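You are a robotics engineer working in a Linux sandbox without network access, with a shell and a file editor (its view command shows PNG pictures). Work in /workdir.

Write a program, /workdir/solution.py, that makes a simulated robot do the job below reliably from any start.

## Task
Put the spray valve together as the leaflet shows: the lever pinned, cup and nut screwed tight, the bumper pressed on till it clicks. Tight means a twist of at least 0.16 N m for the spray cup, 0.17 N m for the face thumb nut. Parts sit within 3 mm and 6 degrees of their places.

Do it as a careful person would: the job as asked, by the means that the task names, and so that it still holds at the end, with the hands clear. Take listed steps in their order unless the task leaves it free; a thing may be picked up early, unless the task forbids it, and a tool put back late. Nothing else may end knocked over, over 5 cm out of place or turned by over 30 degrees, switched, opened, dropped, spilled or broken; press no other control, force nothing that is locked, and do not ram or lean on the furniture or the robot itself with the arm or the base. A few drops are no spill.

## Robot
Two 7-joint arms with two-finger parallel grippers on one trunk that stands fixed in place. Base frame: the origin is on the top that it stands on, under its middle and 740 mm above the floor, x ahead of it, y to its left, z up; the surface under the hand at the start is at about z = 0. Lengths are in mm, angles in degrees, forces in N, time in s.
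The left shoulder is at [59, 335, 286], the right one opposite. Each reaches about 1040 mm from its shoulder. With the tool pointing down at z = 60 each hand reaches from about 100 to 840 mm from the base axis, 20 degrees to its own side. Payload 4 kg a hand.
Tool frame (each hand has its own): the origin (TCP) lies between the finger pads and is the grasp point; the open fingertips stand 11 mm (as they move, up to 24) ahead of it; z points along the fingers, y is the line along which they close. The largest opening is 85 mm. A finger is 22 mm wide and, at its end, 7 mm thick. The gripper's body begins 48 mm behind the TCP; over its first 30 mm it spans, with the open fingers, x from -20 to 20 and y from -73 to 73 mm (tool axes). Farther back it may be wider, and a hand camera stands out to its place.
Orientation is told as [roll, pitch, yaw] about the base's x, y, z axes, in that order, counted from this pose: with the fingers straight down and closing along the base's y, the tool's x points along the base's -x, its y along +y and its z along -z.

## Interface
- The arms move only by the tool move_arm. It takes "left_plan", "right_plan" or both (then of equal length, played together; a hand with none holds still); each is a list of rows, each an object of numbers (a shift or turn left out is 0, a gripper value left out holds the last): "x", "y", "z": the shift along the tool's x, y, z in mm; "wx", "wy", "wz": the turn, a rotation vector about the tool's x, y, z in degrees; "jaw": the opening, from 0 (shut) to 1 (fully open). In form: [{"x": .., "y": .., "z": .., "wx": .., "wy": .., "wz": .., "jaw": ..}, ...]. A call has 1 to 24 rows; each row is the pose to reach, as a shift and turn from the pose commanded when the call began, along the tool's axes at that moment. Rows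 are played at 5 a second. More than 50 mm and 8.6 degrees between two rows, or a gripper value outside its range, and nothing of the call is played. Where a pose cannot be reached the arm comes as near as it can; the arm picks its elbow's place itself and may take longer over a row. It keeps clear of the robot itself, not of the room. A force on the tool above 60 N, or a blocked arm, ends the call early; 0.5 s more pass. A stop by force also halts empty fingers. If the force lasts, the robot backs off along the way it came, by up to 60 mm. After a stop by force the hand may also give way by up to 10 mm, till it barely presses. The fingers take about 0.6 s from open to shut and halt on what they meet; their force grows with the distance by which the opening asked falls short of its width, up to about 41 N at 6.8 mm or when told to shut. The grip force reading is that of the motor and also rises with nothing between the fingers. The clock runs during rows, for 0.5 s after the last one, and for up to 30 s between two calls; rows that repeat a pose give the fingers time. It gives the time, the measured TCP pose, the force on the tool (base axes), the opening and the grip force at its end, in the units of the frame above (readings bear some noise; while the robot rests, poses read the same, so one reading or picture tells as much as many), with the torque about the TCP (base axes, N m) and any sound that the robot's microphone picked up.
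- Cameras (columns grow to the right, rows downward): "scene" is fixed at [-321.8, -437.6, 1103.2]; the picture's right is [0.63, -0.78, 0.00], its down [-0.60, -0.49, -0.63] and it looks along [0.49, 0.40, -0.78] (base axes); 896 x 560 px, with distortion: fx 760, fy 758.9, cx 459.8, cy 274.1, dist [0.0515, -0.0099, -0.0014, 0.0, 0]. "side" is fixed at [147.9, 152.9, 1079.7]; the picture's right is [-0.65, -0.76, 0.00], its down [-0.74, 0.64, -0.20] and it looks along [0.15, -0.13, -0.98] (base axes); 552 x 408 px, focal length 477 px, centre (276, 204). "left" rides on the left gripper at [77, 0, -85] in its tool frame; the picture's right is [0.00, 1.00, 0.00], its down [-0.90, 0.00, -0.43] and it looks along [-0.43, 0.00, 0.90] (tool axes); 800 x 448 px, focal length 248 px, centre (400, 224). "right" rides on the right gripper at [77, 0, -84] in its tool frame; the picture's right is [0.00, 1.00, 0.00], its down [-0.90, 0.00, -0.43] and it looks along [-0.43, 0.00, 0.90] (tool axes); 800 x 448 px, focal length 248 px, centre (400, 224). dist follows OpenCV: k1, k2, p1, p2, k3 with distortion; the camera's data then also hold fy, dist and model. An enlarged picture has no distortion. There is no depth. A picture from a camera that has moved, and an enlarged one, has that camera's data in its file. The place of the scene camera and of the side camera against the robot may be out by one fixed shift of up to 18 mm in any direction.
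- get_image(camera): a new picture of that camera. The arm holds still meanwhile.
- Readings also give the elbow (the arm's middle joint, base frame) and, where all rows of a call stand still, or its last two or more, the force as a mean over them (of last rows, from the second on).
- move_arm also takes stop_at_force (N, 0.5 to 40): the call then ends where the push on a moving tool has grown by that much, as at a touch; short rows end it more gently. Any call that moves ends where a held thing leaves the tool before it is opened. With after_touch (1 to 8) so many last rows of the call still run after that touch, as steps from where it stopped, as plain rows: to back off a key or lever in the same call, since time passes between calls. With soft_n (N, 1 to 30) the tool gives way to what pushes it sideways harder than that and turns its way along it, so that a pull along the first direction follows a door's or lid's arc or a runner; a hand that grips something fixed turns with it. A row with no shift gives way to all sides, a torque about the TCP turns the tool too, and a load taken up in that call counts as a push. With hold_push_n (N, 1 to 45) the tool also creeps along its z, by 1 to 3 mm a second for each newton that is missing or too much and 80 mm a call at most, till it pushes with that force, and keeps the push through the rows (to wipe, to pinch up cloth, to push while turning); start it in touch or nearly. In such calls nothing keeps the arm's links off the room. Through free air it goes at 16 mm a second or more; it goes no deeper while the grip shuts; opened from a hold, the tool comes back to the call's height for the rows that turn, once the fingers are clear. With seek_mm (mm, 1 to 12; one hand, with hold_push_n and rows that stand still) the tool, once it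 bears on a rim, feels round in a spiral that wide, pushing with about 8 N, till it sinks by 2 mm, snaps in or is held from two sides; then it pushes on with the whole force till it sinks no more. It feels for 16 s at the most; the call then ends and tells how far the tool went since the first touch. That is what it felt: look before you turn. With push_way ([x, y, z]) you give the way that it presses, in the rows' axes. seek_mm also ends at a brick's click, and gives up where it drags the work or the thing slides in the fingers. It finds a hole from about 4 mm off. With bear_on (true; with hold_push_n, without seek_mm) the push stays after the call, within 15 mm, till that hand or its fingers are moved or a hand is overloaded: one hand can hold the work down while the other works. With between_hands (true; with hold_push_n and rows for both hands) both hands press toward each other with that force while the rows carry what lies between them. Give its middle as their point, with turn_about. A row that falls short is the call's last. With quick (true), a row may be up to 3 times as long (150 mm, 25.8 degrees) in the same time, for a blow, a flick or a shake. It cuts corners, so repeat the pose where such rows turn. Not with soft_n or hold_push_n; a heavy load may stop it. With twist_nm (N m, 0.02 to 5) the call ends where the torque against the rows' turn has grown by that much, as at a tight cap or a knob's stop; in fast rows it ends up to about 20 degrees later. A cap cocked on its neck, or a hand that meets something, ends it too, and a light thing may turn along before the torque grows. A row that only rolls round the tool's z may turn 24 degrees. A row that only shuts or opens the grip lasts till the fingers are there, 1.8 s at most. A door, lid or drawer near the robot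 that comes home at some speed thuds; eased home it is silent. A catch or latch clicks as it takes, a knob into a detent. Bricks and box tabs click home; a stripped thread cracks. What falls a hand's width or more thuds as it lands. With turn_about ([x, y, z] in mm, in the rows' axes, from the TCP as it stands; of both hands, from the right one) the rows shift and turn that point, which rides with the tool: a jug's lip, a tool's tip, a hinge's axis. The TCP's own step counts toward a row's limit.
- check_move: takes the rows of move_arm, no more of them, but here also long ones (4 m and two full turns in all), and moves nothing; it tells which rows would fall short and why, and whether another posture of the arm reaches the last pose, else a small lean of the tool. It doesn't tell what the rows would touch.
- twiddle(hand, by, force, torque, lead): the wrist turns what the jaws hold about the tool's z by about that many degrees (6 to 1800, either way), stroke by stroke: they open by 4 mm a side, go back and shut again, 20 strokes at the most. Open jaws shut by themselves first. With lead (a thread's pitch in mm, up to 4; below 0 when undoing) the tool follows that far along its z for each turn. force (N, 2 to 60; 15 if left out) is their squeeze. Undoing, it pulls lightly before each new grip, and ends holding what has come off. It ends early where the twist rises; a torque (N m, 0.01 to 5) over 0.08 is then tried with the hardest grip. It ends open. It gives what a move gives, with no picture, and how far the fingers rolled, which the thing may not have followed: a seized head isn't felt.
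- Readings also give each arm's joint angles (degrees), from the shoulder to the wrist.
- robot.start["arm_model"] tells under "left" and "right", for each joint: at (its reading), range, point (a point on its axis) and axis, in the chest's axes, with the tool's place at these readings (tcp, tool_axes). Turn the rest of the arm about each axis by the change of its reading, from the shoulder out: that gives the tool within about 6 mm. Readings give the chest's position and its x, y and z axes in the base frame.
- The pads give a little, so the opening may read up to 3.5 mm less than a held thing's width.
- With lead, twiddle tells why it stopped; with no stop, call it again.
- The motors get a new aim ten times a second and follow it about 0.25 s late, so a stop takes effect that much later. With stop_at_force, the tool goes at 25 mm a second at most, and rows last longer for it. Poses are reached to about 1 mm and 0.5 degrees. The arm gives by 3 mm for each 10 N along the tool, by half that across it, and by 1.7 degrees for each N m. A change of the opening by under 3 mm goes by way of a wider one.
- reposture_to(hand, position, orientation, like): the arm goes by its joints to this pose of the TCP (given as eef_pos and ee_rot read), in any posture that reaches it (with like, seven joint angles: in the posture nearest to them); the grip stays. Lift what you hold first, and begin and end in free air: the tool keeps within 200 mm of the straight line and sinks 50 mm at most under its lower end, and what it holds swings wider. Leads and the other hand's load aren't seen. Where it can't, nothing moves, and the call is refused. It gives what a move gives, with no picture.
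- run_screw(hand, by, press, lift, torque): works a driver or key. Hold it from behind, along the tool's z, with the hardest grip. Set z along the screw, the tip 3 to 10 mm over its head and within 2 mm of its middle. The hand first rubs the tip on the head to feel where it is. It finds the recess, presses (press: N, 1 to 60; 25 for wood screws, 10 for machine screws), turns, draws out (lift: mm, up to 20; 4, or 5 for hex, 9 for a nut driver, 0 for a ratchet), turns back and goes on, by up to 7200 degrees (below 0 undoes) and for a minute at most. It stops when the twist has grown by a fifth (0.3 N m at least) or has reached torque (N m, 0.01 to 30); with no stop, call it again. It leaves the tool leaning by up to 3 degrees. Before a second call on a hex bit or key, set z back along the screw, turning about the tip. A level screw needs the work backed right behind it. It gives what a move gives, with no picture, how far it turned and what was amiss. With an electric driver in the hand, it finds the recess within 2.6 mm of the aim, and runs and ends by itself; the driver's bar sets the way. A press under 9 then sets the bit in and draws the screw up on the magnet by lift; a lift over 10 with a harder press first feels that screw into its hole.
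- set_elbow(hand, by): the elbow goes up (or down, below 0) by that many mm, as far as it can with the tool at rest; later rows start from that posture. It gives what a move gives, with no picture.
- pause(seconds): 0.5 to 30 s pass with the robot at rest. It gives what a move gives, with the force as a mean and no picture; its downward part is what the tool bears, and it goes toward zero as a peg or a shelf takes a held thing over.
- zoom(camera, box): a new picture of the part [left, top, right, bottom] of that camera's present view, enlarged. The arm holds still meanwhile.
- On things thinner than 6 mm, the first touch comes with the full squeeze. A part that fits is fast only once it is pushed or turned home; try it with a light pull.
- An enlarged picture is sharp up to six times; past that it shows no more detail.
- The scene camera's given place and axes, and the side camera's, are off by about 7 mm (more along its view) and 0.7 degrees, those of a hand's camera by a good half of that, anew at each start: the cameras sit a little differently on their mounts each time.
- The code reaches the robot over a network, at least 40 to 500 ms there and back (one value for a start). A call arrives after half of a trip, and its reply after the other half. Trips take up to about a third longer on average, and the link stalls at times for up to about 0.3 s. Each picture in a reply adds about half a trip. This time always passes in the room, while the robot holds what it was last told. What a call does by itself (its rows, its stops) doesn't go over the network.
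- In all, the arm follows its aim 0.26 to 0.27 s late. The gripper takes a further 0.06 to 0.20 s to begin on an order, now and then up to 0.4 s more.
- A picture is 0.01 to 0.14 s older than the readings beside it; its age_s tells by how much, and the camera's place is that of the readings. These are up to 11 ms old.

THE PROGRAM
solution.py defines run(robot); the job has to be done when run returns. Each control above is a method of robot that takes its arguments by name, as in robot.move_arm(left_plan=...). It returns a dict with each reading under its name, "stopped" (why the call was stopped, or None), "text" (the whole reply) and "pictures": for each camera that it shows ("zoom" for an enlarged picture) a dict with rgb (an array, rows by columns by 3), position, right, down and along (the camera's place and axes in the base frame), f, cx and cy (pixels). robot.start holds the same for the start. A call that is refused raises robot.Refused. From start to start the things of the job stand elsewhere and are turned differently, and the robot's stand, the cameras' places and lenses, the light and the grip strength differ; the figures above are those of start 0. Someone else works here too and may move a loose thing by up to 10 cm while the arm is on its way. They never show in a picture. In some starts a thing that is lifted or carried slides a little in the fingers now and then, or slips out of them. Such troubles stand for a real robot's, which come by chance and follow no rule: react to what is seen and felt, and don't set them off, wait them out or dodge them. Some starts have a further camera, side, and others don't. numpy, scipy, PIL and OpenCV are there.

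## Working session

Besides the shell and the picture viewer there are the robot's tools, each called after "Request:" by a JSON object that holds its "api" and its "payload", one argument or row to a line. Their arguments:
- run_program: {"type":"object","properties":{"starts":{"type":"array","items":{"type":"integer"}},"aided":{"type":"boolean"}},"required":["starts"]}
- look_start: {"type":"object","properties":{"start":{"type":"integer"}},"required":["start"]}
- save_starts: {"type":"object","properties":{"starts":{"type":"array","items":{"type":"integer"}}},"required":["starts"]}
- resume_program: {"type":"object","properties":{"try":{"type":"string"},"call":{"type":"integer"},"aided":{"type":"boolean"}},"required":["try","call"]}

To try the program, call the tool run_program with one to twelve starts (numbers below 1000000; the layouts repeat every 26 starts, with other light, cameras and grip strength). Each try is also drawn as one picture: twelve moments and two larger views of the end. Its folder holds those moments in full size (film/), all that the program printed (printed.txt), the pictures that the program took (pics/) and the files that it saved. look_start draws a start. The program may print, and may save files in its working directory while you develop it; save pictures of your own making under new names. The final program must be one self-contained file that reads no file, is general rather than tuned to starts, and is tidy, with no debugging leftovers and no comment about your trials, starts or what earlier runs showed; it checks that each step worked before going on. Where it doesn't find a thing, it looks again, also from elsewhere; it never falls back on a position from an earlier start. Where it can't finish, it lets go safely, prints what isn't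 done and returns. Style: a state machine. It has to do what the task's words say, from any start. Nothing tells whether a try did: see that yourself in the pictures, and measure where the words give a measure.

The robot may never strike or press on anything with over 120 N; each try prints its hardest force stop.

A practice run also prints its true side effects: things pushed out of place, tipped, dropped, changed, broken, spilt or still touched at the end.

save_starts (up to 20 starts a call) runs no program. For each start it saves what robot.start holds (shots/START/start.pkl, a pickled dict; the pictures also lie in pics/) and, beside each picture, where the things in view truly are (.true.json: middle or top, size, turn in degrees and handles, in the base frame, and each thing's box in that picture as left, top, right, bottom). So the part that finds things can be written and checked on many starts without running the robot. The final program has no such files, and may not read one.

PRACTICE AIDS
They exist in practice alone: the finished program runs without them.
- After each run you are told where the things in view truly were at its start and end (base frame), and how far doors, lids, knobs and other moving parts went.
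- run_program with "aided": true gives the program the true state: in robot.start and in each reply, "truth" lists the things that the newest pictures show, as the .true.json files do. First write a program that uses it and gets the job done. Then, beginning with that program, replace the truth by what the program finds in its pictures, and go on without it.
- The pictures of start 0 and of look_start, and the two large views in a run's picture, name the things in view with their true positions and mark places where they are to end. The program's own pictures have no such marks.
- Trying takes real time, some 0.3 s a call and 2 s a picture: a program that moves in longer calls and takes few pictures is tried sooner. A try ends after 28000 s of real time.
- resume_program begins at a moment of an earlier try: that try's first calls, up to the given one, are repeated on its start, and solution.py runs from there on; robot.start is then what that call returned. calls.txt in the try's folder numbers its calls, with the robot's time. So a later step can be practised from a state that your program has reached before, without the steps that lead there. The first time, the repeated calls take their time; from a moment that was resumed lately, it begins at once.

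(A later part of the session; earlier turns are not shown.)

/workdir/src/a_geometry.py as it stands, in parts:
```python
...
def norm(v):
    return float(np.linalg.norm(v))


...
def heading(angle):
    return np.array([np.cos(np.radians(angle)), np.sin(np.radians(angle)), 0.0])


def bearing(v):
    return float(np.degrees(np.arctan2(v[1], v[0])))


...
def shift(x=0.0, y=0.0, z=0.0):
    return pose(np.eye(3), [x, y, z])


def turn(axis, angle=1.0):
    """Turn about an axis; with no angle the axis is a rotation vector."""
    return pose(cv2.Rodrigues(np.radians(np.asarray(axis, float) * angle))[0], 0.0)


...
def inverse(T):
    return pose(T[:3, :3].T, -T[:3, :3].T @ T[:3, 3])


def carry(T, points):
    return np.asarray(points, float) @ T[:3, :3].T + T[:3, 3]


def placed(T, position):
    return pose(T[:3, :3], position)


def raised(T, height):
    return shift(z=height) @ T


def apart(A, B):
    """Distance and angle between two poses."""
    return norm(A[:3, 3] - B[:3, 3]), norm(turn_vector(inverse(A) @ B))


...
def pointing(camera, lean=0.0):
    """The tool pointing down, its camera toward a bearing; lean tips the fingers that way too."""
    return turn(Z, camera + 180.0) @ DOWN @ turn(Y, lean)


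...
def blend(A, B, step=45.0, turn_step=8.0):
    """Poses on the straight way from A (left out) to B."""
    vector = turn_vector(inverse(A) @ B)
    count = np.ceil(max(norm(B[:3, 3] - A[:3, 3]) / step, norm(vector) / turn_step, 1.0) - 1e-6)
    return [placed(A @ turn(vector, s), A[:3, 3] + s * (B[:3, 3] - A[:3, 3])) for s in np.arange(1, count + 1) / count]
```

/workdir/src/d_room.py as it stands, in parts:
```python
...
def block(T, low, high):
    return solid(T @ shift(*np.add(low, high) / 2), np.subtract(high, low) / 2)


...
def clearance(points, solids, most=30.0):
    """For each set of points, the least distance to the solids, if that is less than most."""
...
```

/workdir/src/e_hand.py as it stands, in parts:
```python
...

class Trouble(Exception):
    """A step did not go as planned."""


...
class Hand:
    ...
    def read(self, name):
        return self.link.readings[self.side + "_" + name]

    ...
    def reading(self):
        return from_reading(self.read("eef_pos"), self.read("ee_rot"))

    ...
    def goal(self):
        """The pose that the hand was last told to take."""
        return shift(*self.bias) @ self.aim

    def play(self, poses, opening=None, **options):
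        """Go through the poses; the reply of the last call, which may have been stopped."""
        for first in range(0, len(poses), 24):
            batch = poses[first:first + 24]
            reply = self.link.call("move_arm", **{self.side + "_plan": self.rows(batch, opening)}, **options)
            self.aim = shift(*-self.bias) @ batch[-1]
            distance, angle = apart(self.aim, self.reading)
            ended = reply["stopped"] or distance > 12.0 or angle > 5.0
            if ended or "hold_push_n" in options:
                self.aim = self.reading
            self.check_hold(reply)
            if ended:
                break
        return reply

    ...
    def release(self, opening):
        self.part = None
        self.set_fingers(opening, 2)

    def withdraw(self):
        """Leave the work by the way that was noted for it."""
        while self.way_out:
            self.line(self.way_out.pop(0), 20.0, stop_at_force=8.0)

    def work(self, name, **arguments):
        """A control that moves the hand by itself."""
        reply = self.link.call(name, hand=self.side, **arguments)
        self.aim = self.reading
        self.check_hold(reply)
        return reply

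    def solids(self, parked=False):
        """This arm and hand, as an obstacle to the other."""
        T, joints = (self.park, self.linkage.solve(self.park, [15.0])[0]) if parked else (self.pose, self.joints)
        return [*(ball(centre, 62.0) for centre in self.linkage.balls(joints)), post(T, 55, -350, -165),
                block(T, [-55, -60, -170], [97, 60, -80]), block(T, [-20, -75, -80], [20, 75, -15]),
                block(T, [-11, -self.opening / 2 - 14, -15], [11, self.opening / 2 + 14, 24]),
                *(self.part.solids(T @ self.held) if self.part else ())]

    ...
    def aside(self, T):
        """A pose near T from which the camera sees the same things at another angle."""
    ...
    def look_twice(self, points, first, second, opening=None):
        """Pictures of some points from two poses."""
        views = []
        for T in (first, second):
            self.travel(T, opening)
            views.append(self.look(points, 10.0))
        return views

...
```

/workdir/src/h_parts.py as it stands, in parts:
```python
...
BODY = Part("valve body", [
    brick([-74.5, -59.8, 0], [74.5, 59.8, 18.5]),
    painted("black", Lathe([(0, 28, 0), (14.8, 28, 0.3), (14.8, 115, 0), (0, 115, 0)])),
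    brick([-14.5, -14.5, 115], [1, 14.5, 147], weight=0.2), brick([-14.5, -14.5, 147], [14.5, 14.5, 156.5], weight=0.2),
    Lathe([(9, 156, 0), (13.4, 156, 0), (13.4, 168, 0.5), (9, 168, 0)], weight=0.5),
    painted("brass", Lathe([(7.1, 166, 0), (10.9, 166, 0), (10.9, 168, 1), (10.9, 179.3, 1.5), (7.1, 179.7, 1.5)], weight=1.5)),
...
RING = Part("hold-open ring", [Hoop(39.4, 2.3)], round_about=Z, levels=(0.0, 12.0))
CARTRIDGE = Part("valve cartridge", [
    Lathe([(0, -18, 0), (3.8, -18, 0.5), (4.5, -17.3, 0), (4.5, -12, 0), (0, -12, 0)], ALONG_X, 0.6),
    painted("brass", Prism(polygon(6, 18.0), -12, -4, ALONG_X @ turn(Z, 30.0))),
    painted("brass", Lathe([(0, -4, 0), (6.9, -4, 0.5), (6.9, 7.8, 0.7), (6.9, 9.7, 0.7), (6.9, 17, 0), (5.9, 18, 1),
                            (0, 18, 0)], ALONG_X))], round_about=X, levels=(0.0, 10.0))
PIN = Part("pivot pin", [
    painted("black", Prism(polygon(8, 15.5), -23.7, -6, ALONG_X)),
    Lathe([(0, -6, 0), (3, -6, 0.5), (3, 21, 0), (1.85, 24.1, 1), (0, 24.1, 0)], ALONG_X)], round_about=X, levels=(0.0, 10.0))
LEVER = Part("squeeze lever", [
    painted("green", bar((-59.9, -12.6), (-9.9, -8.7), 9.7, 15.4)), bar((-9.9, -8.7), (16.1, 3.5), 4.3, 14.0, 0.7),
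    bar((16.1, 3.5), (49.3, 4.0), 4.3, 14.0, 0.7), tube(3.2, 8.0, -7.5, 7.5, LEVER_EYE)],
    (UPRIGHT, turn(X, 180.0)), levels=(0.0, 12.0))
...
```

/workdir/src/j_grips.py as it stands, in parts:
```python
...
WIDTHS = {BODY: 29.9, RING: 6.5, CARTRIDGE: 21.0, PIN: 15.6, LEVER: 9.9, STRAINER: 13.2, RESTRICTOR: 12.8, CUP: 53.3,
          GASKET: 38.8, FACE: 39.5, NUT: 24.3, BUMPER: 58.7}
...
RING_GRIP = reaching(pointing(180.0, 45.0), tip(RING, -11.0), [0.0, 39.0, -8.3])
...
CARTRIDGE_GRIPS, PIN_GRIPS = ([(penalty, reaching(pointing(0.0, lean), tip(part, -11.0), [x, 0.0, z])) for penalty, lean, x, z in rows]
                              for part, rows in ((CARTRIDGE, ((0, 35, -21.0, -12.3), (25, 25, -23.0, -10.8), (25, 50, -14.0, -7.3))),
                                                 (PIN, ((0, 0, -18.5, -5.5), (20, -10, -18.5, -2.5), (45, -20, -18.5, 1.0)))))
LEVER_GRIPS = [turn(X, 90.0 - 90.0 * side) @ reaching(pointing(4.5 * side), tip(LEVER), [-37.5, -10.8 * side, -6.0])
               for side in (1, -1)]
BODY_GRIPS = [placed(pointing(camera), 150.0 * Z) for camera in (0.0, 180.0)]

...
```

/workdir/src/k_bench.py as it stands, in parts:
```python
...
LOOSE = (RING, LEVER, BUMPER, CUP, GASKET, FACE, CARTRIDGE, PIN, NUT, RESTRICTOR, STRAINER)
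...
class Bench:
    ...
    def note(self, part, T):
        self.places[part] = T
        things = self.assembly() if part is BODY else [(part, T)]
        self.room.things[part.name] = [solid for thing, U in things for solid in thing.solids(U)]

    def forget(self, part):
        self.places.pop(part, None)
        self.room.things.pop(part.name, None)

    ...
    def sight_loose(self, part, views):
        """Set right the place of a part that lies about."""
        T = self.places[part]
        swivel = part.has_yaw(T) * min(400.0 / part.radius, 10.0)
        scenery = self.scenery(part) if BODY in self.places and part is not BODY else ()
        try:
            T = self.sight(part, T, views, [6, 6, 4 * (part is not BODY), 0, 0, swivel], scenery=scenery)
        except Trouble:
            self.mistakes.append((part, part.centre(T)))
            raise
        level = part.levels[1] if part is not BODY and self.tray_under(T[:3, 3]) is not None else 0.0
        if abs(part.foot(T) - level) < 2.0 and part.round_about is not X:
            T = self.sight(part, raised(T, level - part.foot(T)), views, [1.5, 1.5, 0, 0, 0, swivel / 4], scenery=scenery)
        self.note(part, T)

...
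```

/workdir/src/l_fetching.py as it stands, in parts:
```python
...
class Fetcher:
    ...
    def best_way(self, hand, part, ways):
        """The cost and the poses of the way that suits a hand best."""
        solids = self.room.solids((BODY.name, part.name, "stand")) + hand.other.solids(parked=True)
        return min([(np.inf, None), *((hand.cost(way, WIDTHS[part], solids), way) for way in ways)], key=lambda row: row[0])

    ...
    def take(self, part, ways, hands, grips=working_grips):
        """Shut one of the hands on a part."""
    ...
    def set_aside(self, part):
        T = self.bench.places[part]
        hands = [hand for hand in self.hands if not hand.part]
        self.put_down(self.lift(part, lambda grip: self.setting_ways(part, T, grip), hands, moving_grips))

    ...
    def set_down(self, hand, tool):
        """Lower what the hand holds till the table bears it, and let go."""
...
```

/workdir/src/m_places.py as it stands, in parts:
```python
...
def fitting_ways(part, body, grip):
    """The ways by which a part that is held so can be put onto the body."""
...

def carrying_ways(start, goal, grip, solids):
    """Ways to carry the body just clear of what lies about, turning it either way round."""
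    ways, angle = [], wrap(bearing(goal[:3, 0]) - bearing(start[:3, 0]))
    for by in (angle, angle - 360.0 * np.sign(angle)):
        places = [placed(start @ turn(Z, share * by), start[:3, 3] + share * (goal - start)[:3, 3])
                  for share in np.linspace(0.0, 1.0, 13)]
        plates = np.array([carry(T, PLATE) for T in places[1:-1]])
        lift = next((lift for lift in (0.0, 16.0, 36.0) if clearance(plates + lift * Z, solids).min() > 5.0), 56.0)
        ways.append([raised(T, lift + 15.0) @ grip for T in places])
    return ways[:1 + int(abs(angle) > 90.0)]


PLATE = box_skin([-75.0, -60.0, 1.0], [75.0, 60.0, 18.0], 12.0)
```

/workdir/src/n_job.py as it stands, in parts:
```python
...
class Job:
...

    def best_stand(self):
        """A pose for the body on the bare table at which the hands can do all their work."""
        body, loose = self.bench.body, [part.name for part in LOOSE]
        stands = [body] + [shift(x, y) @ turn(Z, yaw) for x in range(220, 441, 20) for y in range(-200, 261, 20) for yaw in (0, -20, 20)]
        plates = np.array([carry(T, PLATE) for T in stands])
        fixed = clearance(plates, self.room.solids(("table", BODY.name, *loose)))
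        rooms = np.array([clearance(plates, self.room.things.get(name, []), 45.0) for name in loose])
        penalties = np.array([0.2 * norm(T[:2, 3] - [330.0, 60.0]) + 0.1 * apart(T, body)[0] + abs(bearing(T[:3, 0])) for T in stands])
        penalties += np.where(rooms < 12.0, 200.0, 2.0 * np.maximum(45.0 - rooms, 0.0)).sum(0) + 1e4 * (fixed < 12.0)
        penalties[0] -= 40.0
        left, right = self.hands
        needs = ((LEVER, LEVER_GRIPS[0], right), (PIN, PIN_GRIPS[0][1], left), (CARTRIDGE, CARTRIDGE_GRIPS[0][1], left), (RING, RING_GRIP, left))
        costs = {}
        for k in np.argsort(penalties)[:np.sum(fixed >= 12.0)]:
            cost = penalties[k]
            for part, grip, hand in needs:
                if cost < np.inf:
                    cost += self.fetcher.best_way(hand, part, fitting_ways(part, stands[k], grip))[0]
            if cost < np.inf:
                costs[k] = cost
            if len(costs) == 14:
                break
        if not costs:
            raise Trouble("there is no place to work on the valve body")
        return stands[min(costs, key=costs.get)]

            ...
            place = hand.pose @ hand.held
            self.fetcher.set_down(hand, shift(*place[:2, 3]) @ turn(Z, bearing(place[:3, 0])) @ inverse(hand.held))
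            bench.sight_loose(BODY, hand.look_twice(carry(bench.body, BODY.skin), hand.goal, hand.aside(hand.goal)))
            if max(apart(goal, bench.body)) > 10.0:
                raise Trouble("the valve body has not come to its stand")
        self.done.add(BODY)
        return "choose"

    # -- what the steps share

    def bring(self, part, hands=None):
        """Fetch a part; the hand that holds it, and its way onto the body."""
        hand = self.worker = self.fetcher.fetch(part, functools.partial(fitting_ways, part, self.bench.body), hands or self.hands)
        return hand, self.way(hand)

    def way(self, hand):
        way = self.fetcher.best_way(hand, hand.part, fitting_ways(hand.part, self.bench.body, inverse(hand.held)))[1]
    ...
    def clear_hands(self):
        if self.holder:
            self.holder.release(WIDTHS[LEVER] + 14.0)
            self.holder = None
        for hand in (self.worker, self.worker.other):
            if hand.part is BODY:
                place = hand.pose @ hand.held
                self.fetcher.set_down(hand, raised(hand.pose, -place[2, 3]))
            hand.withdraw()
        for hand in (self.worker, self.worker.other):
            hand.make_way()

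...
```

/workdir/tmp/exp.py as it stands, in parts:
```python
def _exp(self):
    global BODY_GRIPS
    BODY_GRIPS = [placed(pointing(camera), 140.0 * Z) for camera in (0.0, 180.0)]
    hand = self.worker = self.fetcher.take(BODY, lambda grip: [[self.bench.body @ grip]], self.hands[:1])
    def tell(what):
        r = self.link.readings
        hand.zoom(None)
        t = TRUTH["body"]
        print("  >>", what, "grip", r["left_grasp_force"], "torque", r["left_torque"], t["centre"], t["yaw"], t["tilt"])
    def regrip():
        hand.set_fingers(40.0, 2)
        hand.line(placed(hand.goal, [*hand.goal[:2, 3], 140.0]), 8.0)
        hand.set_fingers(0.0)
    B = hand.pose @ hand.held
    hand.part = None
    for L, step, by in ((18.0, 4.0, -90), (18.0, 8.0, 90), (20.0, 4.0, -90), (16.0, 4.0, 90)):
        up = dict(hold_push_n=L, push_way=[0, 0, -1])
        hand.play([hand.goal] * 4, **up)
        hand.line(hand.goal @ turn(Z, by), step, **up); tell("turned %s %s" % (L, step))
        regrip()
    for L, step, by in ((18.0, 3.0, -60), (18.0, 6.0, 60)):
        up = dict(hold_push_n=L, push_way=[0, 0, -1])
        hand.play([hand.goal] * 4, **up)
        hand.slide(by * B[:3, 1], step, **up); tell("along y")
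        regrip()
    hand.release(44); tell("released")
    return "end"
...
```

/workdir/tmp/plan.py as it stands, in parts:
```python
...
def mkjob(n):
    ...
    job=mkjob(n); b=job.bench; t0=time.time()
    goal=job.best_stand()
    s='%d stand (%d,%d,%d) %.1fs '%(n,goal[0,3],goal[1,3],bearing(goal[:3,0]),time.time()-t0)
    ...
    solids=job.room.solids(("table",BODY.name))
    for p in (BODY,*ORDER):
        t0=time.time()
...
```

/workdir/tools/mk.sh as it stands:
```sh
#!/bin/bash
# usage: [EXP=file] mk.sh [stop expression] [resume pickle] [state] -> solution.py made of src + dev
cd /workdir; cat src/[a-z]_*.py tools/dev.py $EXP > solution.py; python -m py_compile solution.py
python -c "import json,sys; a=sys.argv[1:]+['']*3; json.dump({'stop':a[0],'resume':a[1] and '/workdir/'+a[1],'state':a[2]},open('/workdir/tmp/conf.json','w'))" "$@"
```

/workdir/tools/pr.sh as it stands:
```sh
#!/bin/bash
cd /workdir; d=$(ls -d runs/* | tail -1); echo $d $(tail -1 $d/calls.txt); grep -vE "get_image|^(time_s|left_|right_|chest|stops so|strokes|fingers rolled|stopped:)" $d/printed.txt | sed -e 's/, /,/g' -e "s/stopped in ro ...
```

```bash
cd /workdir; python - <<'E'
import re
def sub(f,a,b,n=1):
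    s=open(f).read(); assert s.count(a)>=1,(f,a); open(f,'w').write(s.replace(a,b,n))
def between(f,a,b,new):
    s=open(f).read(); i=s.index(a); j=s.index(b,i); open(f,'w').write(s[:i]+new+s[j:])
open('tools/ed.py','w').write('''
def sub(f,a,b,n=1):
    f='/workdir/src/'+[x for x in __import__('os').listdir('/workdir/src') if x.startswith(f+'_')][0]
    s=open(f).read(); assert s.count(a)>=1,(f,a); open(f,'w').write(s.replace(a,b,n))
def between(f,a,b,new):
    f='/workdir/src/'+[x for x in __import__('os').listdir('/workdir/src') if x.startswith(f+'_')][0]
    s=open(f).read(); i=s.index(a); j=s.index(b,i) if b else len(s); open(f,'w').write(s[:i]+new+s[j:])
''')
exec(open('tools/ed.py').read())
sub('j','placed(pointing(camera), 150.0 * Z)','placed(pointing(camera), 140.0 * Z)')
between('m','def carrying_ways','PLATE =','''def dragging_ways(start, goal):
    """The body's ways over the table, with their penalties; it tips least when drawn along its own y."""
    step = (goal - start)[:3, 3]
    for yaw in (bearing(start[:3, 0]), bearing(step) + 90.0, bearing(step) - 90.0):
        stops = [start, placed(turn(Z, yaw), start[:3, 3]), placed(turn(Z, yaw), goal[:3, 3]), goal]
        way = [T for A, B in zip(stops, stops[1:]) if max(apart(A, B)) > 0.5 for T in blend(A, B, 7.0, 6.0)]
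        yield len(way) + 40.0 * bool(way) + 1.5 * abs(step @ heading(yaw)), way


''')
between('n','    def best_stand','    # -- what the steps share','''    def way_to_stand(self):
        """The body's way to a pose on the bare table at which the hands can do all their work."""
        body, loose = self.bench.body, [part.name for part in LOOSE]
        fixed = self.room.solids(("table", BODY.name, *loose))
        spots = [body[:2, 3], *itertools.product(range(220, 441, 20), range(-200, 261, 20))]
        stands = [body] + [shift(*spot) @ turn(Z, yaw) for spot in spots for yaw in (0, -20, 20)]

        def rooms(poses):
            plates = np.array([carry(T, PLATE) for T in poses])
            return clearance(plates, fixed), np.array([clearance(plates, self.room.things.get(name, []), 45.0) for name in loose])

        room, gaps = rooms(stands)
        penalties = np.array([0.2 * norm(T[:2, 3] - [330.0, 60.0]) + abs(bearing(T[:3, 0])) for T in stands])
        penalties += 2.0 * (45.0 - np.maximum(gaps, 8.0)).sum(0)
        order = np.argsort(penalties + 200.0 * (gaps < 8.0).sum(0) + [0.15 * apart(T, body)[0] for T in stands])
        left, right = self.hands
        needs = ((LEVER, LEVER_GRIPS[0], right), (PIN, PIN_GRIPS[0][1], left), (CARTRIDGE, CARTRIDGE_GRIPS[0][1], left), (RING, RING_GRIP, left))
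        choices = []
        for k in [k for k in (0, 1, 2, 3, *order) if room[k] >= 8.0]:
            cost = penalties[k]
            for part, grip, hand in needs:
                if cost < np.inf:
                    cost += self.fetcher.best_way(hand, part, fitting_ways(part, stands[k], grip))[0]
            for penalty, way in dragging_ways(body, stands[k]) if cost < np.inf else ():
                room_along, gaps_along = rooms([body, *way])
                if room_along.min() >= min(4.0, room[0] - 1.0):
                    choices.append((cost + penalty + 200.0 * np.sum(gaps_along.min(1) < 8.0) * bool(way), way))
            if len(choices) >= 50:
                break
        if not choices:
            raise Trouble("there is no place to work on the valve body")
        return min(choices, key=lambda row: row[0])[1]

    def clear_way(self, way):
        plates = np.array([carry(T, PLATE) for T in way])
        self.room.things["stand"] = [block(T, [-100, -85, 0], [100, 85, 18]) for T in way[::-3]]
        try:
            for part in [part for part in LOOSE if part in self.bench.places]:
                if clearance(plates, self.room.things[part.name]).min() < 8.0:
                    self.fetcher.set_aside(part)
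        finally:
            del self.room.things["stand"]

    def drag_body(self, way):
        """The body is too heavy to carry, so the hand bears only most of its weight."""
        hand = self.worker = self.fetcher.take(BODY, lambda grip: [[T @ grip for T in way[::-3][::-1]]], self.hands)
        pull = dict(hold_push_n=min(20.0, 0.8 * hand.read("grasp_force")), push_way=[0.0, 0.0, -1.0])
        hand.play([hand.goal] * 3 + [placed(T @ inverse(hand.held), [*(T @ inverse(hand.held))[:2, 3], hand.goal[2, 3]]) for T in way], **pull)
        place = hand.pose @ hand.held
        hand.way_out = [placed(hand.goal, [*hand.goal[:2, 3], hand.way_out[0][2, 3]])]
        hand.release(WIDTHS[BODY] + 25.0)
        self.bench.note(BODY, shift(*place[:2, 3]) @ turn(Z, bearing(place[:3, 0])))
        hand.withdraw()
        self.bench.sight_loose(BODY, hand.look_twice(carry(self.bench.body, BODY.skin), hand.goal, hand.aside(hand.goal)))

    def stand_body(self):
        """Stand the body where both hands get at it, its hinge away from the robot."""
        for _ in range(9):
            way = self.way_to_stand()
            if not way:
                self.done.add(BODY)
                return "choose"
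            self.clear_way(way)
            self.drag_body(way[:16])
        raise Trouble("the valve body does not come to its stand")

''')
sub('n','''            if hand.part is BODY:
                place = hand.pose @ hand.held
                self.fetcher.set_down(hand, raised(hand.pose, -place[2, 3]))
''','''            if hand.part in (BODY, None) and hand.read("grasp_force") > 5.0:
                hand.release(hand.opening + 14.0)
''')
sub('k','min(400.0 / part.radius, 10.0)','np.clip(400.0 / part.radius, 6.0, 10.0)')
sub('e','''            if ended or "hold_push_n" in options:
                self.aim = self.reading
''','''            force = np.array(self.read("contact_force"))
            if ended or distance > 2.5 and norm(force) < 2.5:
                self.aim = self.reading
            elif "hold_push_n" in options:
                way = self.reading[:3, :3] @ options.get("push_way", Z)
                self.aim = shift(*-GIVE * way * (force @ way)) @ self.reading
''')
sub('e','class Trouble','GIVE = 0.3  # mm by which the arm yields for each N\n\n\nclass Trouble')
E
sed -i 's/    goal=job.best_stand()/    way=job.way_to_stand(); goal=way[-1] if way else b.body/; s/for p in (BODY,\*ORDER):/b.note(BODY,goal)\n    for p in ORDER:/' tmp/plan.py
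cat > tmp/stand.py <<'E'
import sys; sys.path.insert(0,'/workdir/tmp')
from plan import *
for n in range(13):
    job=mkjob(n); b=job.bench; s='%d (%d,%d,%d)'%(n,b.body[0,3],b.body[1,3],bearing(b.body[:3,0]))
    for it in range(8):
        t0=time.time(); way=job.way_to_stand()
        if not way: break
        g=way[-1]; plates=np.array([carry(T,PLATE) for T in way])
        hit=[p for p in LOOSE if p in b.places and clearance(plates,job.room.things[p.name]).min()<8]
        s+=' |%d->(%d,%d,%d)%s %.0fs'%(len(way),g[0,3],g[1,3],bearing(g[:3,0]),[p.name for p in hit] or '',time.time()-t0)
        for p in hit: b.forget(p)
        b.note(BODY,shift(*np.random.randn(2)*2.5)@way[:16][-1]@turn(Z,np.random.randn()*2))
    print(s,flush=True)
E
python tmp/stand.py
```

```text
0 (421,144,163) |41->(340,160,0) 5s |25->(340,160,0) 4s |9->(339,159,0) 4s
1 (236,-71,107) |26->(260,-60,0) 6s |10->(260,-59,0) 6s |1->(262,-63,0) 4s |1->(263,-65,0) 4s |15->(280,-20,0) 5s
2 (215,94,-95) |24->(220,140,0) 4s |8->(220,140,0) 3s |1->(220,137,0) 6s
3 (396,88,-174) |29->(396,88,0) 6s |14->(400,89,0) 6s
4 (308,110,-66) |26->(300,200,0) 4s
5 (321,-44,142) |32->(360,-20,0) 3s |20->(360,0,0) 2s
6 (249,106,-146) |31->(280,80,0) 3s |15->(279,78,0) 3s
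7 (163,-68,-123) |41->(280,-20,0) 7s |25->(280,-20,0) 6s |9->(284,-15,0) 6s
8 (495,14,-95) |37->(360,20,0)['rubber bumper'] 11s |21->(360,20,0) 5s |11->(360,40,0) 4s
9 (282,35,-48) |14->(300,60,0) 4s
10 (397,96,-173) |38->(360,60,0) 8s |22->(360,60,0) 7s |6->(360,61,0) 6s
11 (309,59,101) |26->(360,60,0) 4s |11->(356,57,0) 4s
12 (468,110,-107) |48->(400,180,0) 5s |14->(400,140,0) 5s
```

```bash
cd /workdir; tools/mk.sh; cat > tools/st.sh <<'E'
#!/bin/bash
# usage: st.sh RUN... : states and troubles of runs
cd /workdir; for n in "$@"; do for d in runs/$(printf %03d $n)_*; do echo "== $d"; grep -E "^(STATE|In |Not done|The spray|Traceback|[A-Za-z]*Error)|OFFSET|FIND|REFUSED" $d/printed.txt | sed -e 's/^STATE //' -e 's/ real=[0-9]*//' | cut -c1-150 | awk '{printf "%s; ", $0} /^In /{printf "\n"} END{printf "\n"}'; done; done
E
cat > tools/lg.sh <<'E'
#!/bin/bash
# usage: lg.sh RUNDIR-prefix from to : the log between two calls
cd /workdir; d=$(ls -d runs/$1* | head -1); awk -v a=$2 -v b=$3 '/^#[0-9]+ /{n=substr($1,2)+0} n>=a && n<=b' $d/printed.txt | grep -vE "^#[0-9]+ (zoom|get_image)" | sed -e "${Q:-s/ q=\[[^]]*\]//}" -e 's/ ([0-9.]*s)//' -e 's/stopped in row \([0-9]*\) ([a-z]* hand): the force on the tool changed.*/row \1 force/' -e 's/stop_at_f=/sf/' -e 's/-0\.0\b/0/g; s/\b0\.0\b/0/g; s/-0\([],]\)/0\1/g' | cut -c1-${W:-220}
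E
chmod +x tools/*.sh
```

```text
(no output)
```

Request:
{"api": "run_program", "payload": {
  "starts": [0,3,9,6],
  "aided": true
}}

```text
start 0: the program ran to its end; ended at 678 s after 316 calls; force stops 0; side effects: none; picture: runs/041_start0/film.png
truly, at the start (base frame, mm): spray valve body middle [421.0, 144.0, 90.0], turned 163.0 degrees; hold-open ring middle [414.0, 519.0, 15.0], turned -91.0 degrees; valve cartridge middle [291.0, 403.0, 19.0], turned -1.0 degrees; squeeze lever middle [358.0, -79.0, 20.0], turned -90.0 degrees; pivot pin middle [299.0, 510.0, 18.0], turned -91.0 degrees; mesh strainer middle [502.0, 287.0, 7.0], turned 71.0 degrees; flow restrictor middle [541.0, 225.0, 5.0], turned 80.0 degrees; face gasket middle [380.0, -190.0, 15.0], turned -90.0 degrees; spray face middle [261.0, 35.0, 6.0], turned -53.0 degrees; spray cup middle [274.0, -230.0, 27.0], turned -7.0 degrees; face thumb nut middle [490.0, -33.0, 12.0], turned -107.0 degrees; rubber bumper middle [510.0, 381.0, 15.0], turned -46.0 degrees; spray valve leaflet middle [672.0, 149.0, 133.0], turned -90.0 degrees; grey parts tray middle [390.0, -135.0, 7.0], turned -90.0 degrees; grey parts tray middle [383.0, 459.0, 9.0], turned -91.0 degrees
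truly, at the end (base frame, mm): spray valve body middle [359.0, 158.0, 90.0], turned 0.0 degrees; hold-open ring middle [358.0, 158.0, 22.0], turned -127.0 degrees; valve cartridge middle [381.0, 158.0, 130.0], turned 91.0 degrees; squeeze lever middle [564.0, -390.0, 8.0], turned -4.0 degrees; pivot pin middle [159.0, 60.0, 8.0], turned -135.0 degrees; mesh strainer middle [502.0, 287.0, 7.0], turned 71.0 degrees; flow restrictor middle [541.0, 225.0, 5.0], turned 80.0 degrees; face gasket middle [380.0, -190.0, 15.0], turned -90.0 degrees; spray face middle [261.0, 35.0, 6.0], turned -53.0 degrees; spray cup middle [274.0, -230.0, 27.0], turned -7.0 degrees; face thumb nut middle [490.0, -33.0, 12.0], turned -107.0 degrees; rubber bumper middle [510.0, 381.0, 15.0], turned -46.0 degrees; grey parts tray middle [383.0, 459.0, 9.0], turned -91.0 degrees

#298 rp r  p=[388.8,-359.5,375.9] r=[-0,-0,-180] F=[0.3,-0.1,0.7] w=9.9 q=[-68,11,-75,90,11,87,-7] t=643 (1s)
#299 reposture_to REFUSED it found no way there; nothing moved
#300 rp r  p=[388.8,-359.5,375.9] r=[-0,-0,-180] F=[0.7,-0.4,-0.5] w=9.9 q=[-68,11,-75,90,11,87,-7] t=644 (1s)
#301 reposture_to REFUSED it found no way there; nothing moved
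In pin_lever: the right hand finds no way to its goal
STATE give_up pivot pin call=301 t=644 real=1109 ring[-1,0,22]/0 cart[22,0,130]/90
Not done: pivot pin, squeeze lever, mesh strainer, flow restrictor, spray cup, face gasket, spray face, face thumb nut, rubber bumper
#302 rp r  p=[359.2,-490.0,375.7] r=[-0,-0,-180] F=[0.1,0.5,-1.6] w=9.9 q=[-87,12,-72,89,12,88,15] t=646 (3s)
#303 rp l  p=[171.0,48.2,181.3] r=[-0,-10,135] F=[1.1,0.9,1.4] w=15.5 q=[96,18,39,116,-15,61,-4] t=650 (6s)
#304 rp l  p=[158.4,61.9,72.4] r=[0,-10,135] F=[-0.4,-0.9,0.0] w=15.5 q=[88,30,30,127,-27,40,8] t=651 (3s)
#305 mv l5 stop_at_f=6.0 p=[158.3,61.9,35.0] r=[0,-10,135] F=[0.0,-0.3,0.6] w=15.5 q=[84,35,25,128,-32,34,12] t=654 (3s)
#306 mv l8 stop_at_f=2.5 p=[157.9,61.8,30.2] r=[0,-10,135] F=[0.0,0.9,0.6] w=15.5 q=[84,36,24,128,-33,33,13] t=655 (3s) STOP: stopped in row 6 (left hand): the force on the tool changed by as much as was asked
#307 mv l2  p=[157.9,61.8,30.1] r=[0,-10,135] F=[0.7,0.2,0.1] w=29.6 q=[84,36,24,128,-33,33,13] t=656 (1s)
#308 mv l3 stop_at_f=8.0 p=[159.3,60.9,70.5] r=[0,-10,135] F=[-0.6,-0.2,0.1] w=29.6 q=[87,30,29,127,-26,40,7] t=659 (3s)
#309 rp l  p=[173.2,48.2,178.8] r=[0,-10,135] F=[0.2,-0.6,-0.4] w=29.6 q=[94,18,37,116,-15,60,-3] t=661 (2s)
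#310 rp l  p=[359.9,490.5,376.0] r=[0,0,-180] F=[-0.2,0.7,-0.1] w=29.6 q=[36,6,73,92,-5,87,36] t=664 (4s)
#311 rp r  p=[572.1,-427.4,70.0] r=[0,-0,-90] F=[0.1,1.0,-0.7] w=9.9 q=[-39,56,-54,88,50,62,63] t=667 (4s)
#312 mv r5 stop_at_f=6.0 p=[571.8,-428.0,32.9] r=[0,-0,-90] F=[-0.6,-0.6,-0.4] w=9.9 q=[-38,59,-51,89,53,58,61] t=669 (4s)
#313 mv r8 stop_at_f=2.5 p=[572.3,-427.9,26.1] r=[0,0,-90] F=[-0.3,0.0,0.2] w=9.9 q=[-38,60,-51,89,53,57,61] t=671 (2s) STOP: stopped in row 7 (right hand): the force on the tool changed by as much as was asked
#314 mv r2  p=[572.3,-427.9,26.0] r=[0,-0,-90] F=[0.4,0.0,-0.2] w=24.1 q=[-38,60,-51,89,53,57,61] t=673 (1s)
#315 mv r3 stop_at_f=8.0 p=[571.1,-427.8,72.9] r=[0,-0,-90] F=[-0.5,-0.4,0.8] w=24.1 q=[-39,56,-53,88,49,62,64] t=675 (2s)
#316 rp r  p=[358.8,-489.9,376.5] r=[0,0,-180] F=[0.3,0.5,-0.1] w=24.1 q=[-87,11,-70,89,10,87,17] t=678 (3s)

start 3: the program ran to its end; ended at 765 s after 256 calls; force stops 0; side effects: none; picture: runs/041_start3/film.png
truly, at the start (base frame, mm): spray valve body middle [396.0, 88.0, 90.0], turned -174.0 degrees; hold-open ring middle [406.0, 488.0, 15.0], turned -97.0 degrees; valve cartridge middle [272.0, 387.0, 19.0], turned -7.0 degrees; squeeze lever middle [358.0, -129.0, 20.0], turned -90.0 degrees; pivot pin middle [292.0, 492.0, 18.0], turned -97.0 degrees; mesh strainer middle [287.0, 139.0, 7.0], turned -94.0 degrees; flow restrictor middle [260.0, 215.0, 5.0], turned 118.0 degrees; face gasket middle [380.0, -240.0, 15.0], turned -90.0 degrees; spray face middle [256.0, -173.0, 10.0], turned 8.0 degrees; spray cup middle [473.0, -186.0, 27.0], turned 116.0 degrees; face thumb nut middle [492.0, -26.0, 8.0], turned -120.0 degrees; rubber bumper middle [397.0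, 248.0, 11.0], turned -166.0 degrees; grey parts tray middle [390.0, -185.0, 7.0], turned -90.0 degrees; spray valve leaflet middle [672.0, 120.0, 133.0], turned -90.0 degrees; grey parts tray middle [369.0, 432.0, 9.0], turned -97.0 degrees
truly, at the end (base frame, mm): spray valve body middle [357.0, 22.0, 90.0], turned 1.0 degrees; hold-open ring middle [357.0, 22.0, 22.0], turned -60.0 degrees; valve cartridge middle [399.0, 212.0, 10.0], turned -60.0 degrees; squeeze lever middle [358.0, -129.0, 20.0], turned -90.0 degrees; pivot pin middle [292.0, 492.0, 18.0], turned -97.0 degrees; mesh strainer middle [287.0, 139.0, 7.0], turned -94.0 degrees; flow restrictor middle [260.0, 215.0, 5.0], turned 118.0 degrees; face gasket middle [380.0, -240.0, 15.0], turned -90.0 degrees; spray face middle [256.0, -173.0, 10.0], turned 8.0 degrees; spray cup middle [473.0, -186.0, 27.0], turned 116.0 degrees; face thumb nut middle [492.0, -26.0, 8.0], turned -120.0 degrees; rubber bumper middle [158.0, 135.0, 11.0], turned -75.0 degrees; grey parts tray middle [369.0, 432.0, 9.0], turned -97.0 degrees
0.2,470.5] r=[0,0,-0] F=[-0.1,0.4,-0.4] w=20.8 q=[79,-11,43,84,8,105,145] t=658 (9s)
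#229 get_image right
#230 zoom right
#231 zoom right
#232 zoom right
#233 zoom right
STATE insert_cartridge valve cartridge call=233 t=658 real=1036 ring[0,0,22]/0
#234 rp l  p=[360.3,490.1,376.2] r=[0,0,180] F=[0.1,0.0,0.9] w=54.7 q=[38,6,75,92,-6,87,37] t=691 (34s)
In insert_cartridge: the right hand finds no way to its goal
STATE recover valve cartridge call=234 t=691 real=1072 ring[0,0,22]/0
#235 rp r  p=[359.2,-490.5,376.2] r=[0,0,-180] F=[0.0,-0.9,0.3] w=20.8 q=[39,5,74,92,-5,86,36] t=699 (8s)
STATE survey valve cartridge call=235 t=699 real=1080 ring[0,0,22]/0
#236 rp l  p=[300.3,229.6,470.4] r=[-0,0,0] F=[0.2,-0.9,0.1] w=54.7 q=[80,-11,44,83,8,105,145] t=705 (7s)
#237 get_image left
#238 zoom left
#239 zoom left
#240 zoom left
#241 zoom left
#242 rp r  p=[298.6,-230.3,470.2] r=[0,0,-0] F=[-0.5,0.8,-1.3] w=20.8 q=[79,-11,43,83,8,105,146] t=713 (8s)
#243 get_image right
#244 zoom right
#245 zoom right
#246 zoom right
#247 zoom right
STATE insert_cartridge valve cartridge call=247 t=713 real=1127 ring[0,0,22]/0
#248 rp l  p=[360.2,489.9,375.8] r=[0,-0,180] F=[0.1,-0.3,0.4] w=54.7 q=[37,6,74,92,-6,87,37] t=741 (29s)
In insert_cartridge: the right hand finds no way to its goal
STATE give_up valve cartridge call=248 t=741 real=1158 ring[0,0,22]/0
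Not done: valve cartridge, pivot pin, squeeze lever, mesh strainer, flow restrictor, spray cup, face gasket, spray face, face thumb nut, rubber bumper
#249 rp r  p=[358.6,-490.3,376.2] r=[0,0,-180] F=[-0.1,1.4,-0.5] w=20.8 q=[36,5,71,92,-5,87,36] t=749 (9s)
#250 rp r  p=[399.0,187.8,70.5] r=[-1,25,-90] F=[-0.8,0.1,-0.7] w=20.8 q=[61,47,20,91,-57,38,86] t=752 (5s)
#251 mv r5 stop_at_f=6.0 p=[399.8,186.7,34.1] r=[-1,25,-90] F=[-0.3,0.1,-0.4] w=20.8 q=[59,50,18,92,-61,35,91] t=755 (3s)
#252 mv r8 stop_at_f=2.5 p=[399.2,186.9,26.9] r=[-1,25,-90] F=[-1.2,-0.1,0.9] w=20.8 q=[59,51,17,92,-62,34,92] t=757 (3s) STOP: stopped in row 8 (right hand): the force on the tool changed by as much as was asked
#253 mv r2  p=[399.2,186.9,26.8] r=[-1,25,-90] F=[0.3,-0.1,-0.1] w=35.6 q=[59,51,17,92,-62,34,92] t=758 (1s)
#254 mv r3 stop_at_f=8.0 p=[398.7,185.9,72.3] r=[-1,25,-90] F=[1.0,0.8,0.3] w=35.6 q=[60,46,20,92,-56,38,86] t=761 (2s)
#255 rp r  p=[398.9,164.8,118.1] r=[-1,25,-90] F=[-0.8,0.3,-0.3] w=35.6 q=[59,40,20,93,-51,42,82] t=762 (1s)
#256 rp r  p=[358.8,-489.8,376.0] r=[0,0,180] F=[-0.7,-0.2,-0.3] w=35.6 q=[37,5,73,92,-5,87,36] t=765 (3s)

start 9: the program ran to its end; ended at 509 s after 151 calls; force stops 0; side effects: none; picture: runs/041_start9/film.png
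truly, at the start (base frame, mm): spray valve body middle [282.0, 35.0, 90.0], turned -48.0 degrees; hold-open ring middle [420.0, 365.0, 15.0], turned -90.0 degrees; valve cartridge middle [299.0, 248.0, 19.0], turned 0.0 degrees; squeeze lever middle [358.0, -229.0, 20.0], turned -90.0 degrees; pivot pin middle [306.0, 355.0, 18.0], turned -90.0 degrees; mesh strainer middle [503.0, 27.0, 7.0], turned -126.0 degrees; flow restrictor middle [408.0, 446.0, 5.0], turned 67.0 degrees; face gasket middle [380.0, -340.0, 15.0], turned -90.0 degrees; spray face middle [469.0, -44.0, 6.0], turned -84.0 degrees; spray cup middle [478.0, -345.0, 27.0], turned 101.0 degrees; face thumb nut middle [464.0, 83.0, 8.0], turned 167.0 degrees; rubber bumper middle [524.0, 386.0, 15.0], turned -133.0 degrees; grey parts tray middle [390.0, -285.0, 7.0], turned -90.0 degrees; spray valve leaflet middle [675.0, 10.0, 133.0], turned -90.0 degrees; grey parts tray middle [390.0, 305.0, 9.0], turned -90.0 degrees
truly, at the end (base frame, mm): spray valve body middle [298.0, 60.0, 90.0], turned 0.0 degrees; hold-open ring middle [314.0, 55.0, 22.0], turned -161.0 degrees; valve cartridge middle [299.0, 248.0, 19.0], turned 0.0 degrees; squeeze lever middle [358.0, -229.0, 20.0], turned -90.0 degrees; pivot pin middle [306.0, 355.0, 18.0], turned -90.0 degrees; mesh strainer middle [503.0, 27.0, 7.0], turned -126.0 degrees; flow restrictor middle [408.0, 446.0, 5.0], turned 67.0 degrees; face gasket middle [380.0, -340.0, 15.0], turned -90.0 degrees; spray face middle [469.0, -44.0, 6.0], turned -84.0 degrees; spray cup middle [478.0, -345.0, 27.0], turned 101.0 degrees; face thumb nut middle [464.0, 83.0, 8.0], turned 167.0 degrees; rubber bumper middle [524.0, 386.0, 15.0], turned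 -133.0 degrees; red tape gun middle [298.0, 710.0, 29.0], turned 0.0 degrees; grey parts tray middle [390.0, 305.0, 9.0], turned -90.0 degrees; grey parts tray middle [390.0, -285.0, 7.0], turned -90.0 degrees
05,146] t=353 (5s)
#117 get_image right
#118 zoom right
#119 zoom right
#120 zoom right
#121 zoom right
  FIND hold-open ring 0.41 [316,63,0] truth ([314.0, 55.0, 22.0], 0)
STATE thread_ring hold-open ring call=121 t=353 real=522 
In thread_ring: no grip suits the hold-open ring as it lies
STATE recover hold-open ring call=121 t=353 real=523 
#122 rp l  p=[359.9,490.1,376.0] r=[0,-0,180] F=[0.0,0.0,-0.6] w=14.1 q=[38,6,75,92,-6,87,37] t=390 (21s)
#123 rp r  p=[360.0,-489.2,376.2] r=[-0,-0,180] F=[0.4,-0.4,-0.5] w=85.5 q=[38,6,74,92,-6,87,36] t=396 (5s)
STATE survey hold-open ring call=123 t=396 real=549 
#124 rp l  p=[300.2,230.5,470.6] r=[-0,0,0] F=[0.4,-0.1,0.3] w=14.1 q=[79,-11,44,83,8,105,146] t=403 (4s)
#125 get_image left
#126 zoom left
#127 zoom left
#128 zoom left
#129 zoom left
#130 rp r  p=[300.9,-229.3,469.9] r=[-0,0,-0] F=[-0.1,-0.2,0.5] w=85.5 q=[80,-11,44,83,8,105,146] t=411 (5s)
#131 get_image right
#132 zoom right
#133 zoom right
#134 zoom right
#135 zoom right
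  FIND hold-open ring 0.45 [319,66,0] truth ([314.0, 55.0, 22.0], 0)
STATE thread_ring hold-open ring call=135 t=411 real=599 
In thread_ring: no grip suits the hold-open ring as it lies
STATE recover hold-open ring call=135 t=411 real=600 
#136 rp l  p=[359.8,490.4,376.1] r=[-0,-0,-180] F=[0.1,-0.5,0.1] w=14.1 q=[36,5,72,92,-5,87,36] t=447 (23s)
#137 rp r  p=[360.6,-489.7,376.0] r=[-0,0,180] F=[0.7,-0.4,0.6] w=85.5 q=[38,6,74,92,-6,87,37] t=454 (6s)
STATE survey hold-open ring call=137 t=454 real=629 
#138 rp l  p=[300.3,230.6,470.0] r=[0,0,0] F=[0.5,-0.4,-0.8] w=14.1 q=[80,-11,44,83,8,105,146] t=460 (5s)
#139 get_image left
#140 zoom left
#141 zoom left
#142 zoom left
#143 zoom left
#144 rp r  p=[300.2,-228.9,469.9] r=[0,-0,-0] F=[-1.1,0.4,-0.2] w=85.5 q=[80,-11,43,84,8,104,145] t=468 (6s)
#145 get_image right
#146 zoom right
#147 zoom right
#148 zoom right
#149 zoom right
  FIND hold-open ring 0.45 [319,66,0] truth ([314.0, 55.0, 22.0], 0)
STATE thread_ring hold-open ring call=149 t=468 real=678 
In thread_ring: no grip suits the hold-open ring as it lies
STATE give_up hold-open ring call=149 t=468 real=678 
Not done: hold-open ring, valve cartridge, pivot pin, squeeze lever, mesh strainer, flow restrictor, spray cup, face gasket, spray face, face thumb nut, rubber bumper
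#150 rp l  p=[359.9,490.0,375.3] r=[0,0,180] F=[-0.2,1.0,0.5] w=14.1 q=[38,6,75,92,-6,87,37] t=503 (22s)
#151 rp r  p=[359.8,-489.2,376.4] r=[-0,0,180] F=[-0.6,-0.2,0.4] w=85.5 q=[37,5,73,92,-5,87,36] t=509 (6s)

start 6: the program ran to its end; ended at 711 s after 310 calls; force stops 0; side effects: none; picture: runs/041_start6/film.png
truly, at the start (base frame, mm): spray valve body middle [249.0, 106.0, 90.0], turned -146.0 degrees; hold-open ring middle [358.0, 453.0, 15.0], turned -91.0 degrees; valve cartridge middle [235.0, 337.0, 19.0], turned -1.0 degrees; squeeze lever middle [286.0, -172.0, 20.0], turned -77.0 degrees; pivot pin middle [244.0, 445.0, 18.0], turned -91.0 degrees; mesh strainer middle [531.0, 400.0, 7.0], turned 152.0 degrees; flow restrictor middle [174.0, 292.0, 9.0], turned -109.0 degrees; face gasket middle [333.0, -274.0, 15.0], turned -77.0 degrees; spray face middle [451.0, 14.0, 6.0], turned 62.0 degrees; spray cup middle [195.0, -270.0, 27.0], turned -128.0 degrees; face thumb nut middle [261.0, -45.0, 8.0], turned 6.0 degrees; rubber bumper middle [418.0, 183.0, 11.0], turned -43.0 degrees; spray valve leaflet middle [625.0, 110.0, 133.0], turned -90.0 degrees; grey parts tray middle [330.0, -218.0, 7.0], turned -77.0 degrees; grey parts tray middle [327.0, 393.0, 9.0], turned -91.0 degrees
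truly, at the end (base frame, mm): spray valve body middle [281.0, 78.0, 90.0], turned -1.0 degrees; hold-open ring middle [280.0, 78.0, 22.0], turned -127.0 degrees; valve cartridge middle [304.0, 78.0, 130.0], turned -92.0 degrees; squeeze lever middle [595.0, -391.0, 8.0], turned -94.0 degrees; pivot pin middle [160.0, -15.0, 8.0], turned -135.0 degrees; mesh strainer middle [531.0, 400.0, 7.0], turned 152.0 degrees; flow restrictor middle [174.0, 292.0, 9.0], turned -109.0 degrees; face gasket middle [333.0, -274.0, 15.0], turned -77.0 degrees; spray face middle [451.0, 14.0, 6.0], turned 62.0 degrees; spray cup middle [195.0, -270.0, 27.0], turned -128.0 degrees; face thumb nut middle [261.0, -45.0, 8.0], turned 6.0 degrees; rubber bumper middle [418.0, 183.0, 11.0], turned -43.0 degrees; grey parts tray middle [327.0, 393.0, 9.0], turned -91.0 degrees
 REFUSED it found no way there; nothing moved
#293 reposture_to REFUSED it found no way there; nothing moved
In pin_lever: the right hand finds no way to its goal
STATE give_up pivot pin call=293 t=670 real=1114 ring[-1,-0,22]/0 cart[23,0,130]/90
Not done: pivot pin, squeeze lever, mesh strainer, flow restrictor, spray cup, face gasket, spray face, face thumb nut, rubber bumper
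#294 rp r  p=[360.0,-491.3,376.2] r=[-0,-0,-180] F=[-0.4,-1.1,-1.2] w=10.0 q=[-87,13,-73,88,13,88,14] t=673 (4s)
#295 rp l  p=[169.0,-24.4,240.4] r=[-0,-20,135] F=[0.3,-0.7,-0.3] w=15.7 q=[66,26,-1,90,-7,83,-20] t=678 (8s)
#296 rp l  p=[187.0,-41.8,175.8] r=[0,-20,135] F=[-0.4,-0.8,-0.5] w=15.7 q=[65,33,-1,90,-7,76,-18] t=679 (2s)
#297 rp l  p=[159.4,-14.6,72.3] r=[-0,-20,135] F=[0.2,0.2,0.3] w=15.7 q=[82,40,22,104,-23,60,-2] t=681 (3s)
#298 mv l5 stop_at_f=6.0 p=[160.8,-14.7,36.1] r=[-0,-20,135] F=[-0.1,0.3,0.4] w=15.7 q=[81,44,20,105,-25,55,-0] t=683 (3s)
#299 mv l8 stop_at_f=2.5 p=[160.2,-14.7,27.9] r=[-0,-20,135] F=[1.2,-0.4,0.1] w=15.7 q=[80,45,20,105,-25,54,0] t=685 (3s) STOP: stopped in row 8 (left hand): the force on the tool changed by as much as was asked
#300 mv l2  p=[160.2,-14.7,27.9] r=[-0,-20,135] F=[1.2,0.2,0.0] w=29.7 q=[80,45,20,105,-25,54,0] t=686 (2s)
#301 mv l3 stop_at_f=8.0 p=[159.9,-14.4,70.7] r=[-0,-20,135] F=[0.0,-0.2,-0.8] w=29.7 q=[81,40,21,104,-23,59,-3] t=689 (3s)
#302 rp l  p=[186.5,-41.4,174.6] r=[-0,-20,135] F=[0.8,0.3,0.3] w=29.7 q=[65,33,-1,91,-6,75,-19] t=691 (3s)
#303 rp l  p=[359.9,490.3,416.2] r=[0,0,-180] F=[-0.8,0.7,-0.6] w=29.7 q=[35,5,71,84,-5,94,35] t=695 (5s)
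#304 rp l  p=[359.9,490.2,376.1] r=[0,0,-180] F=[-0.1,0.3,0.7] w=29.7 q=[38,6,74,92,-5,87,36] t=696 (2s)
#305 rp r  p=[557.4,-398.6,71.4] r=[0,-5,-180] F=[0.2,-0.3,-1.0] w=10.0 q=[-29,51,-38,86,33,60,-18] t=700 (5s)
#306 mv r5 stop_at_f=6.0 p=[557.1,-399.1,34.3] r=[0,-5,-180] F=[0.6,-0.7,-0.8] w=10.0 q=[-28,54,-36,88,35,56,-20] t=702 (3s)
#307 mv r8 stop_at_f=2.5 p=[557.3,-399.0,27.9] r=[0,-5,-180] F=[0.0,-0.3,-0.7] w=10.0 q=[-27,54,-35,88,35,55,-20] t=704 (2s) STOP: stopped in row 7 (right hand): the force on the tool changed by as much as was asked
#308 mv r2  p=[557.3,-399.0,27.8] r=[0,-5,-180] F=[0.8,0.4,0.8] w=23.9 q=[-27,54,-35,88,35,55,-20] t=705 (1s)
#309 mv r3 stop_at_f=8.0 p=[557.4,-398.8,72.0] r=[0,-5,-180] F=[-0.2,0.9,0.4] w=23.9 q=[-28,50,-37,86,32,60,-18] t=708 (2s)
#310 rp r  p=[360.3,-491.7,376.1] r=[-0,0,180] F=[0.1,-0.9,0.1] w=23.9 q=[-31,4,-2,90,0,86,28] t=711 (3s)
```

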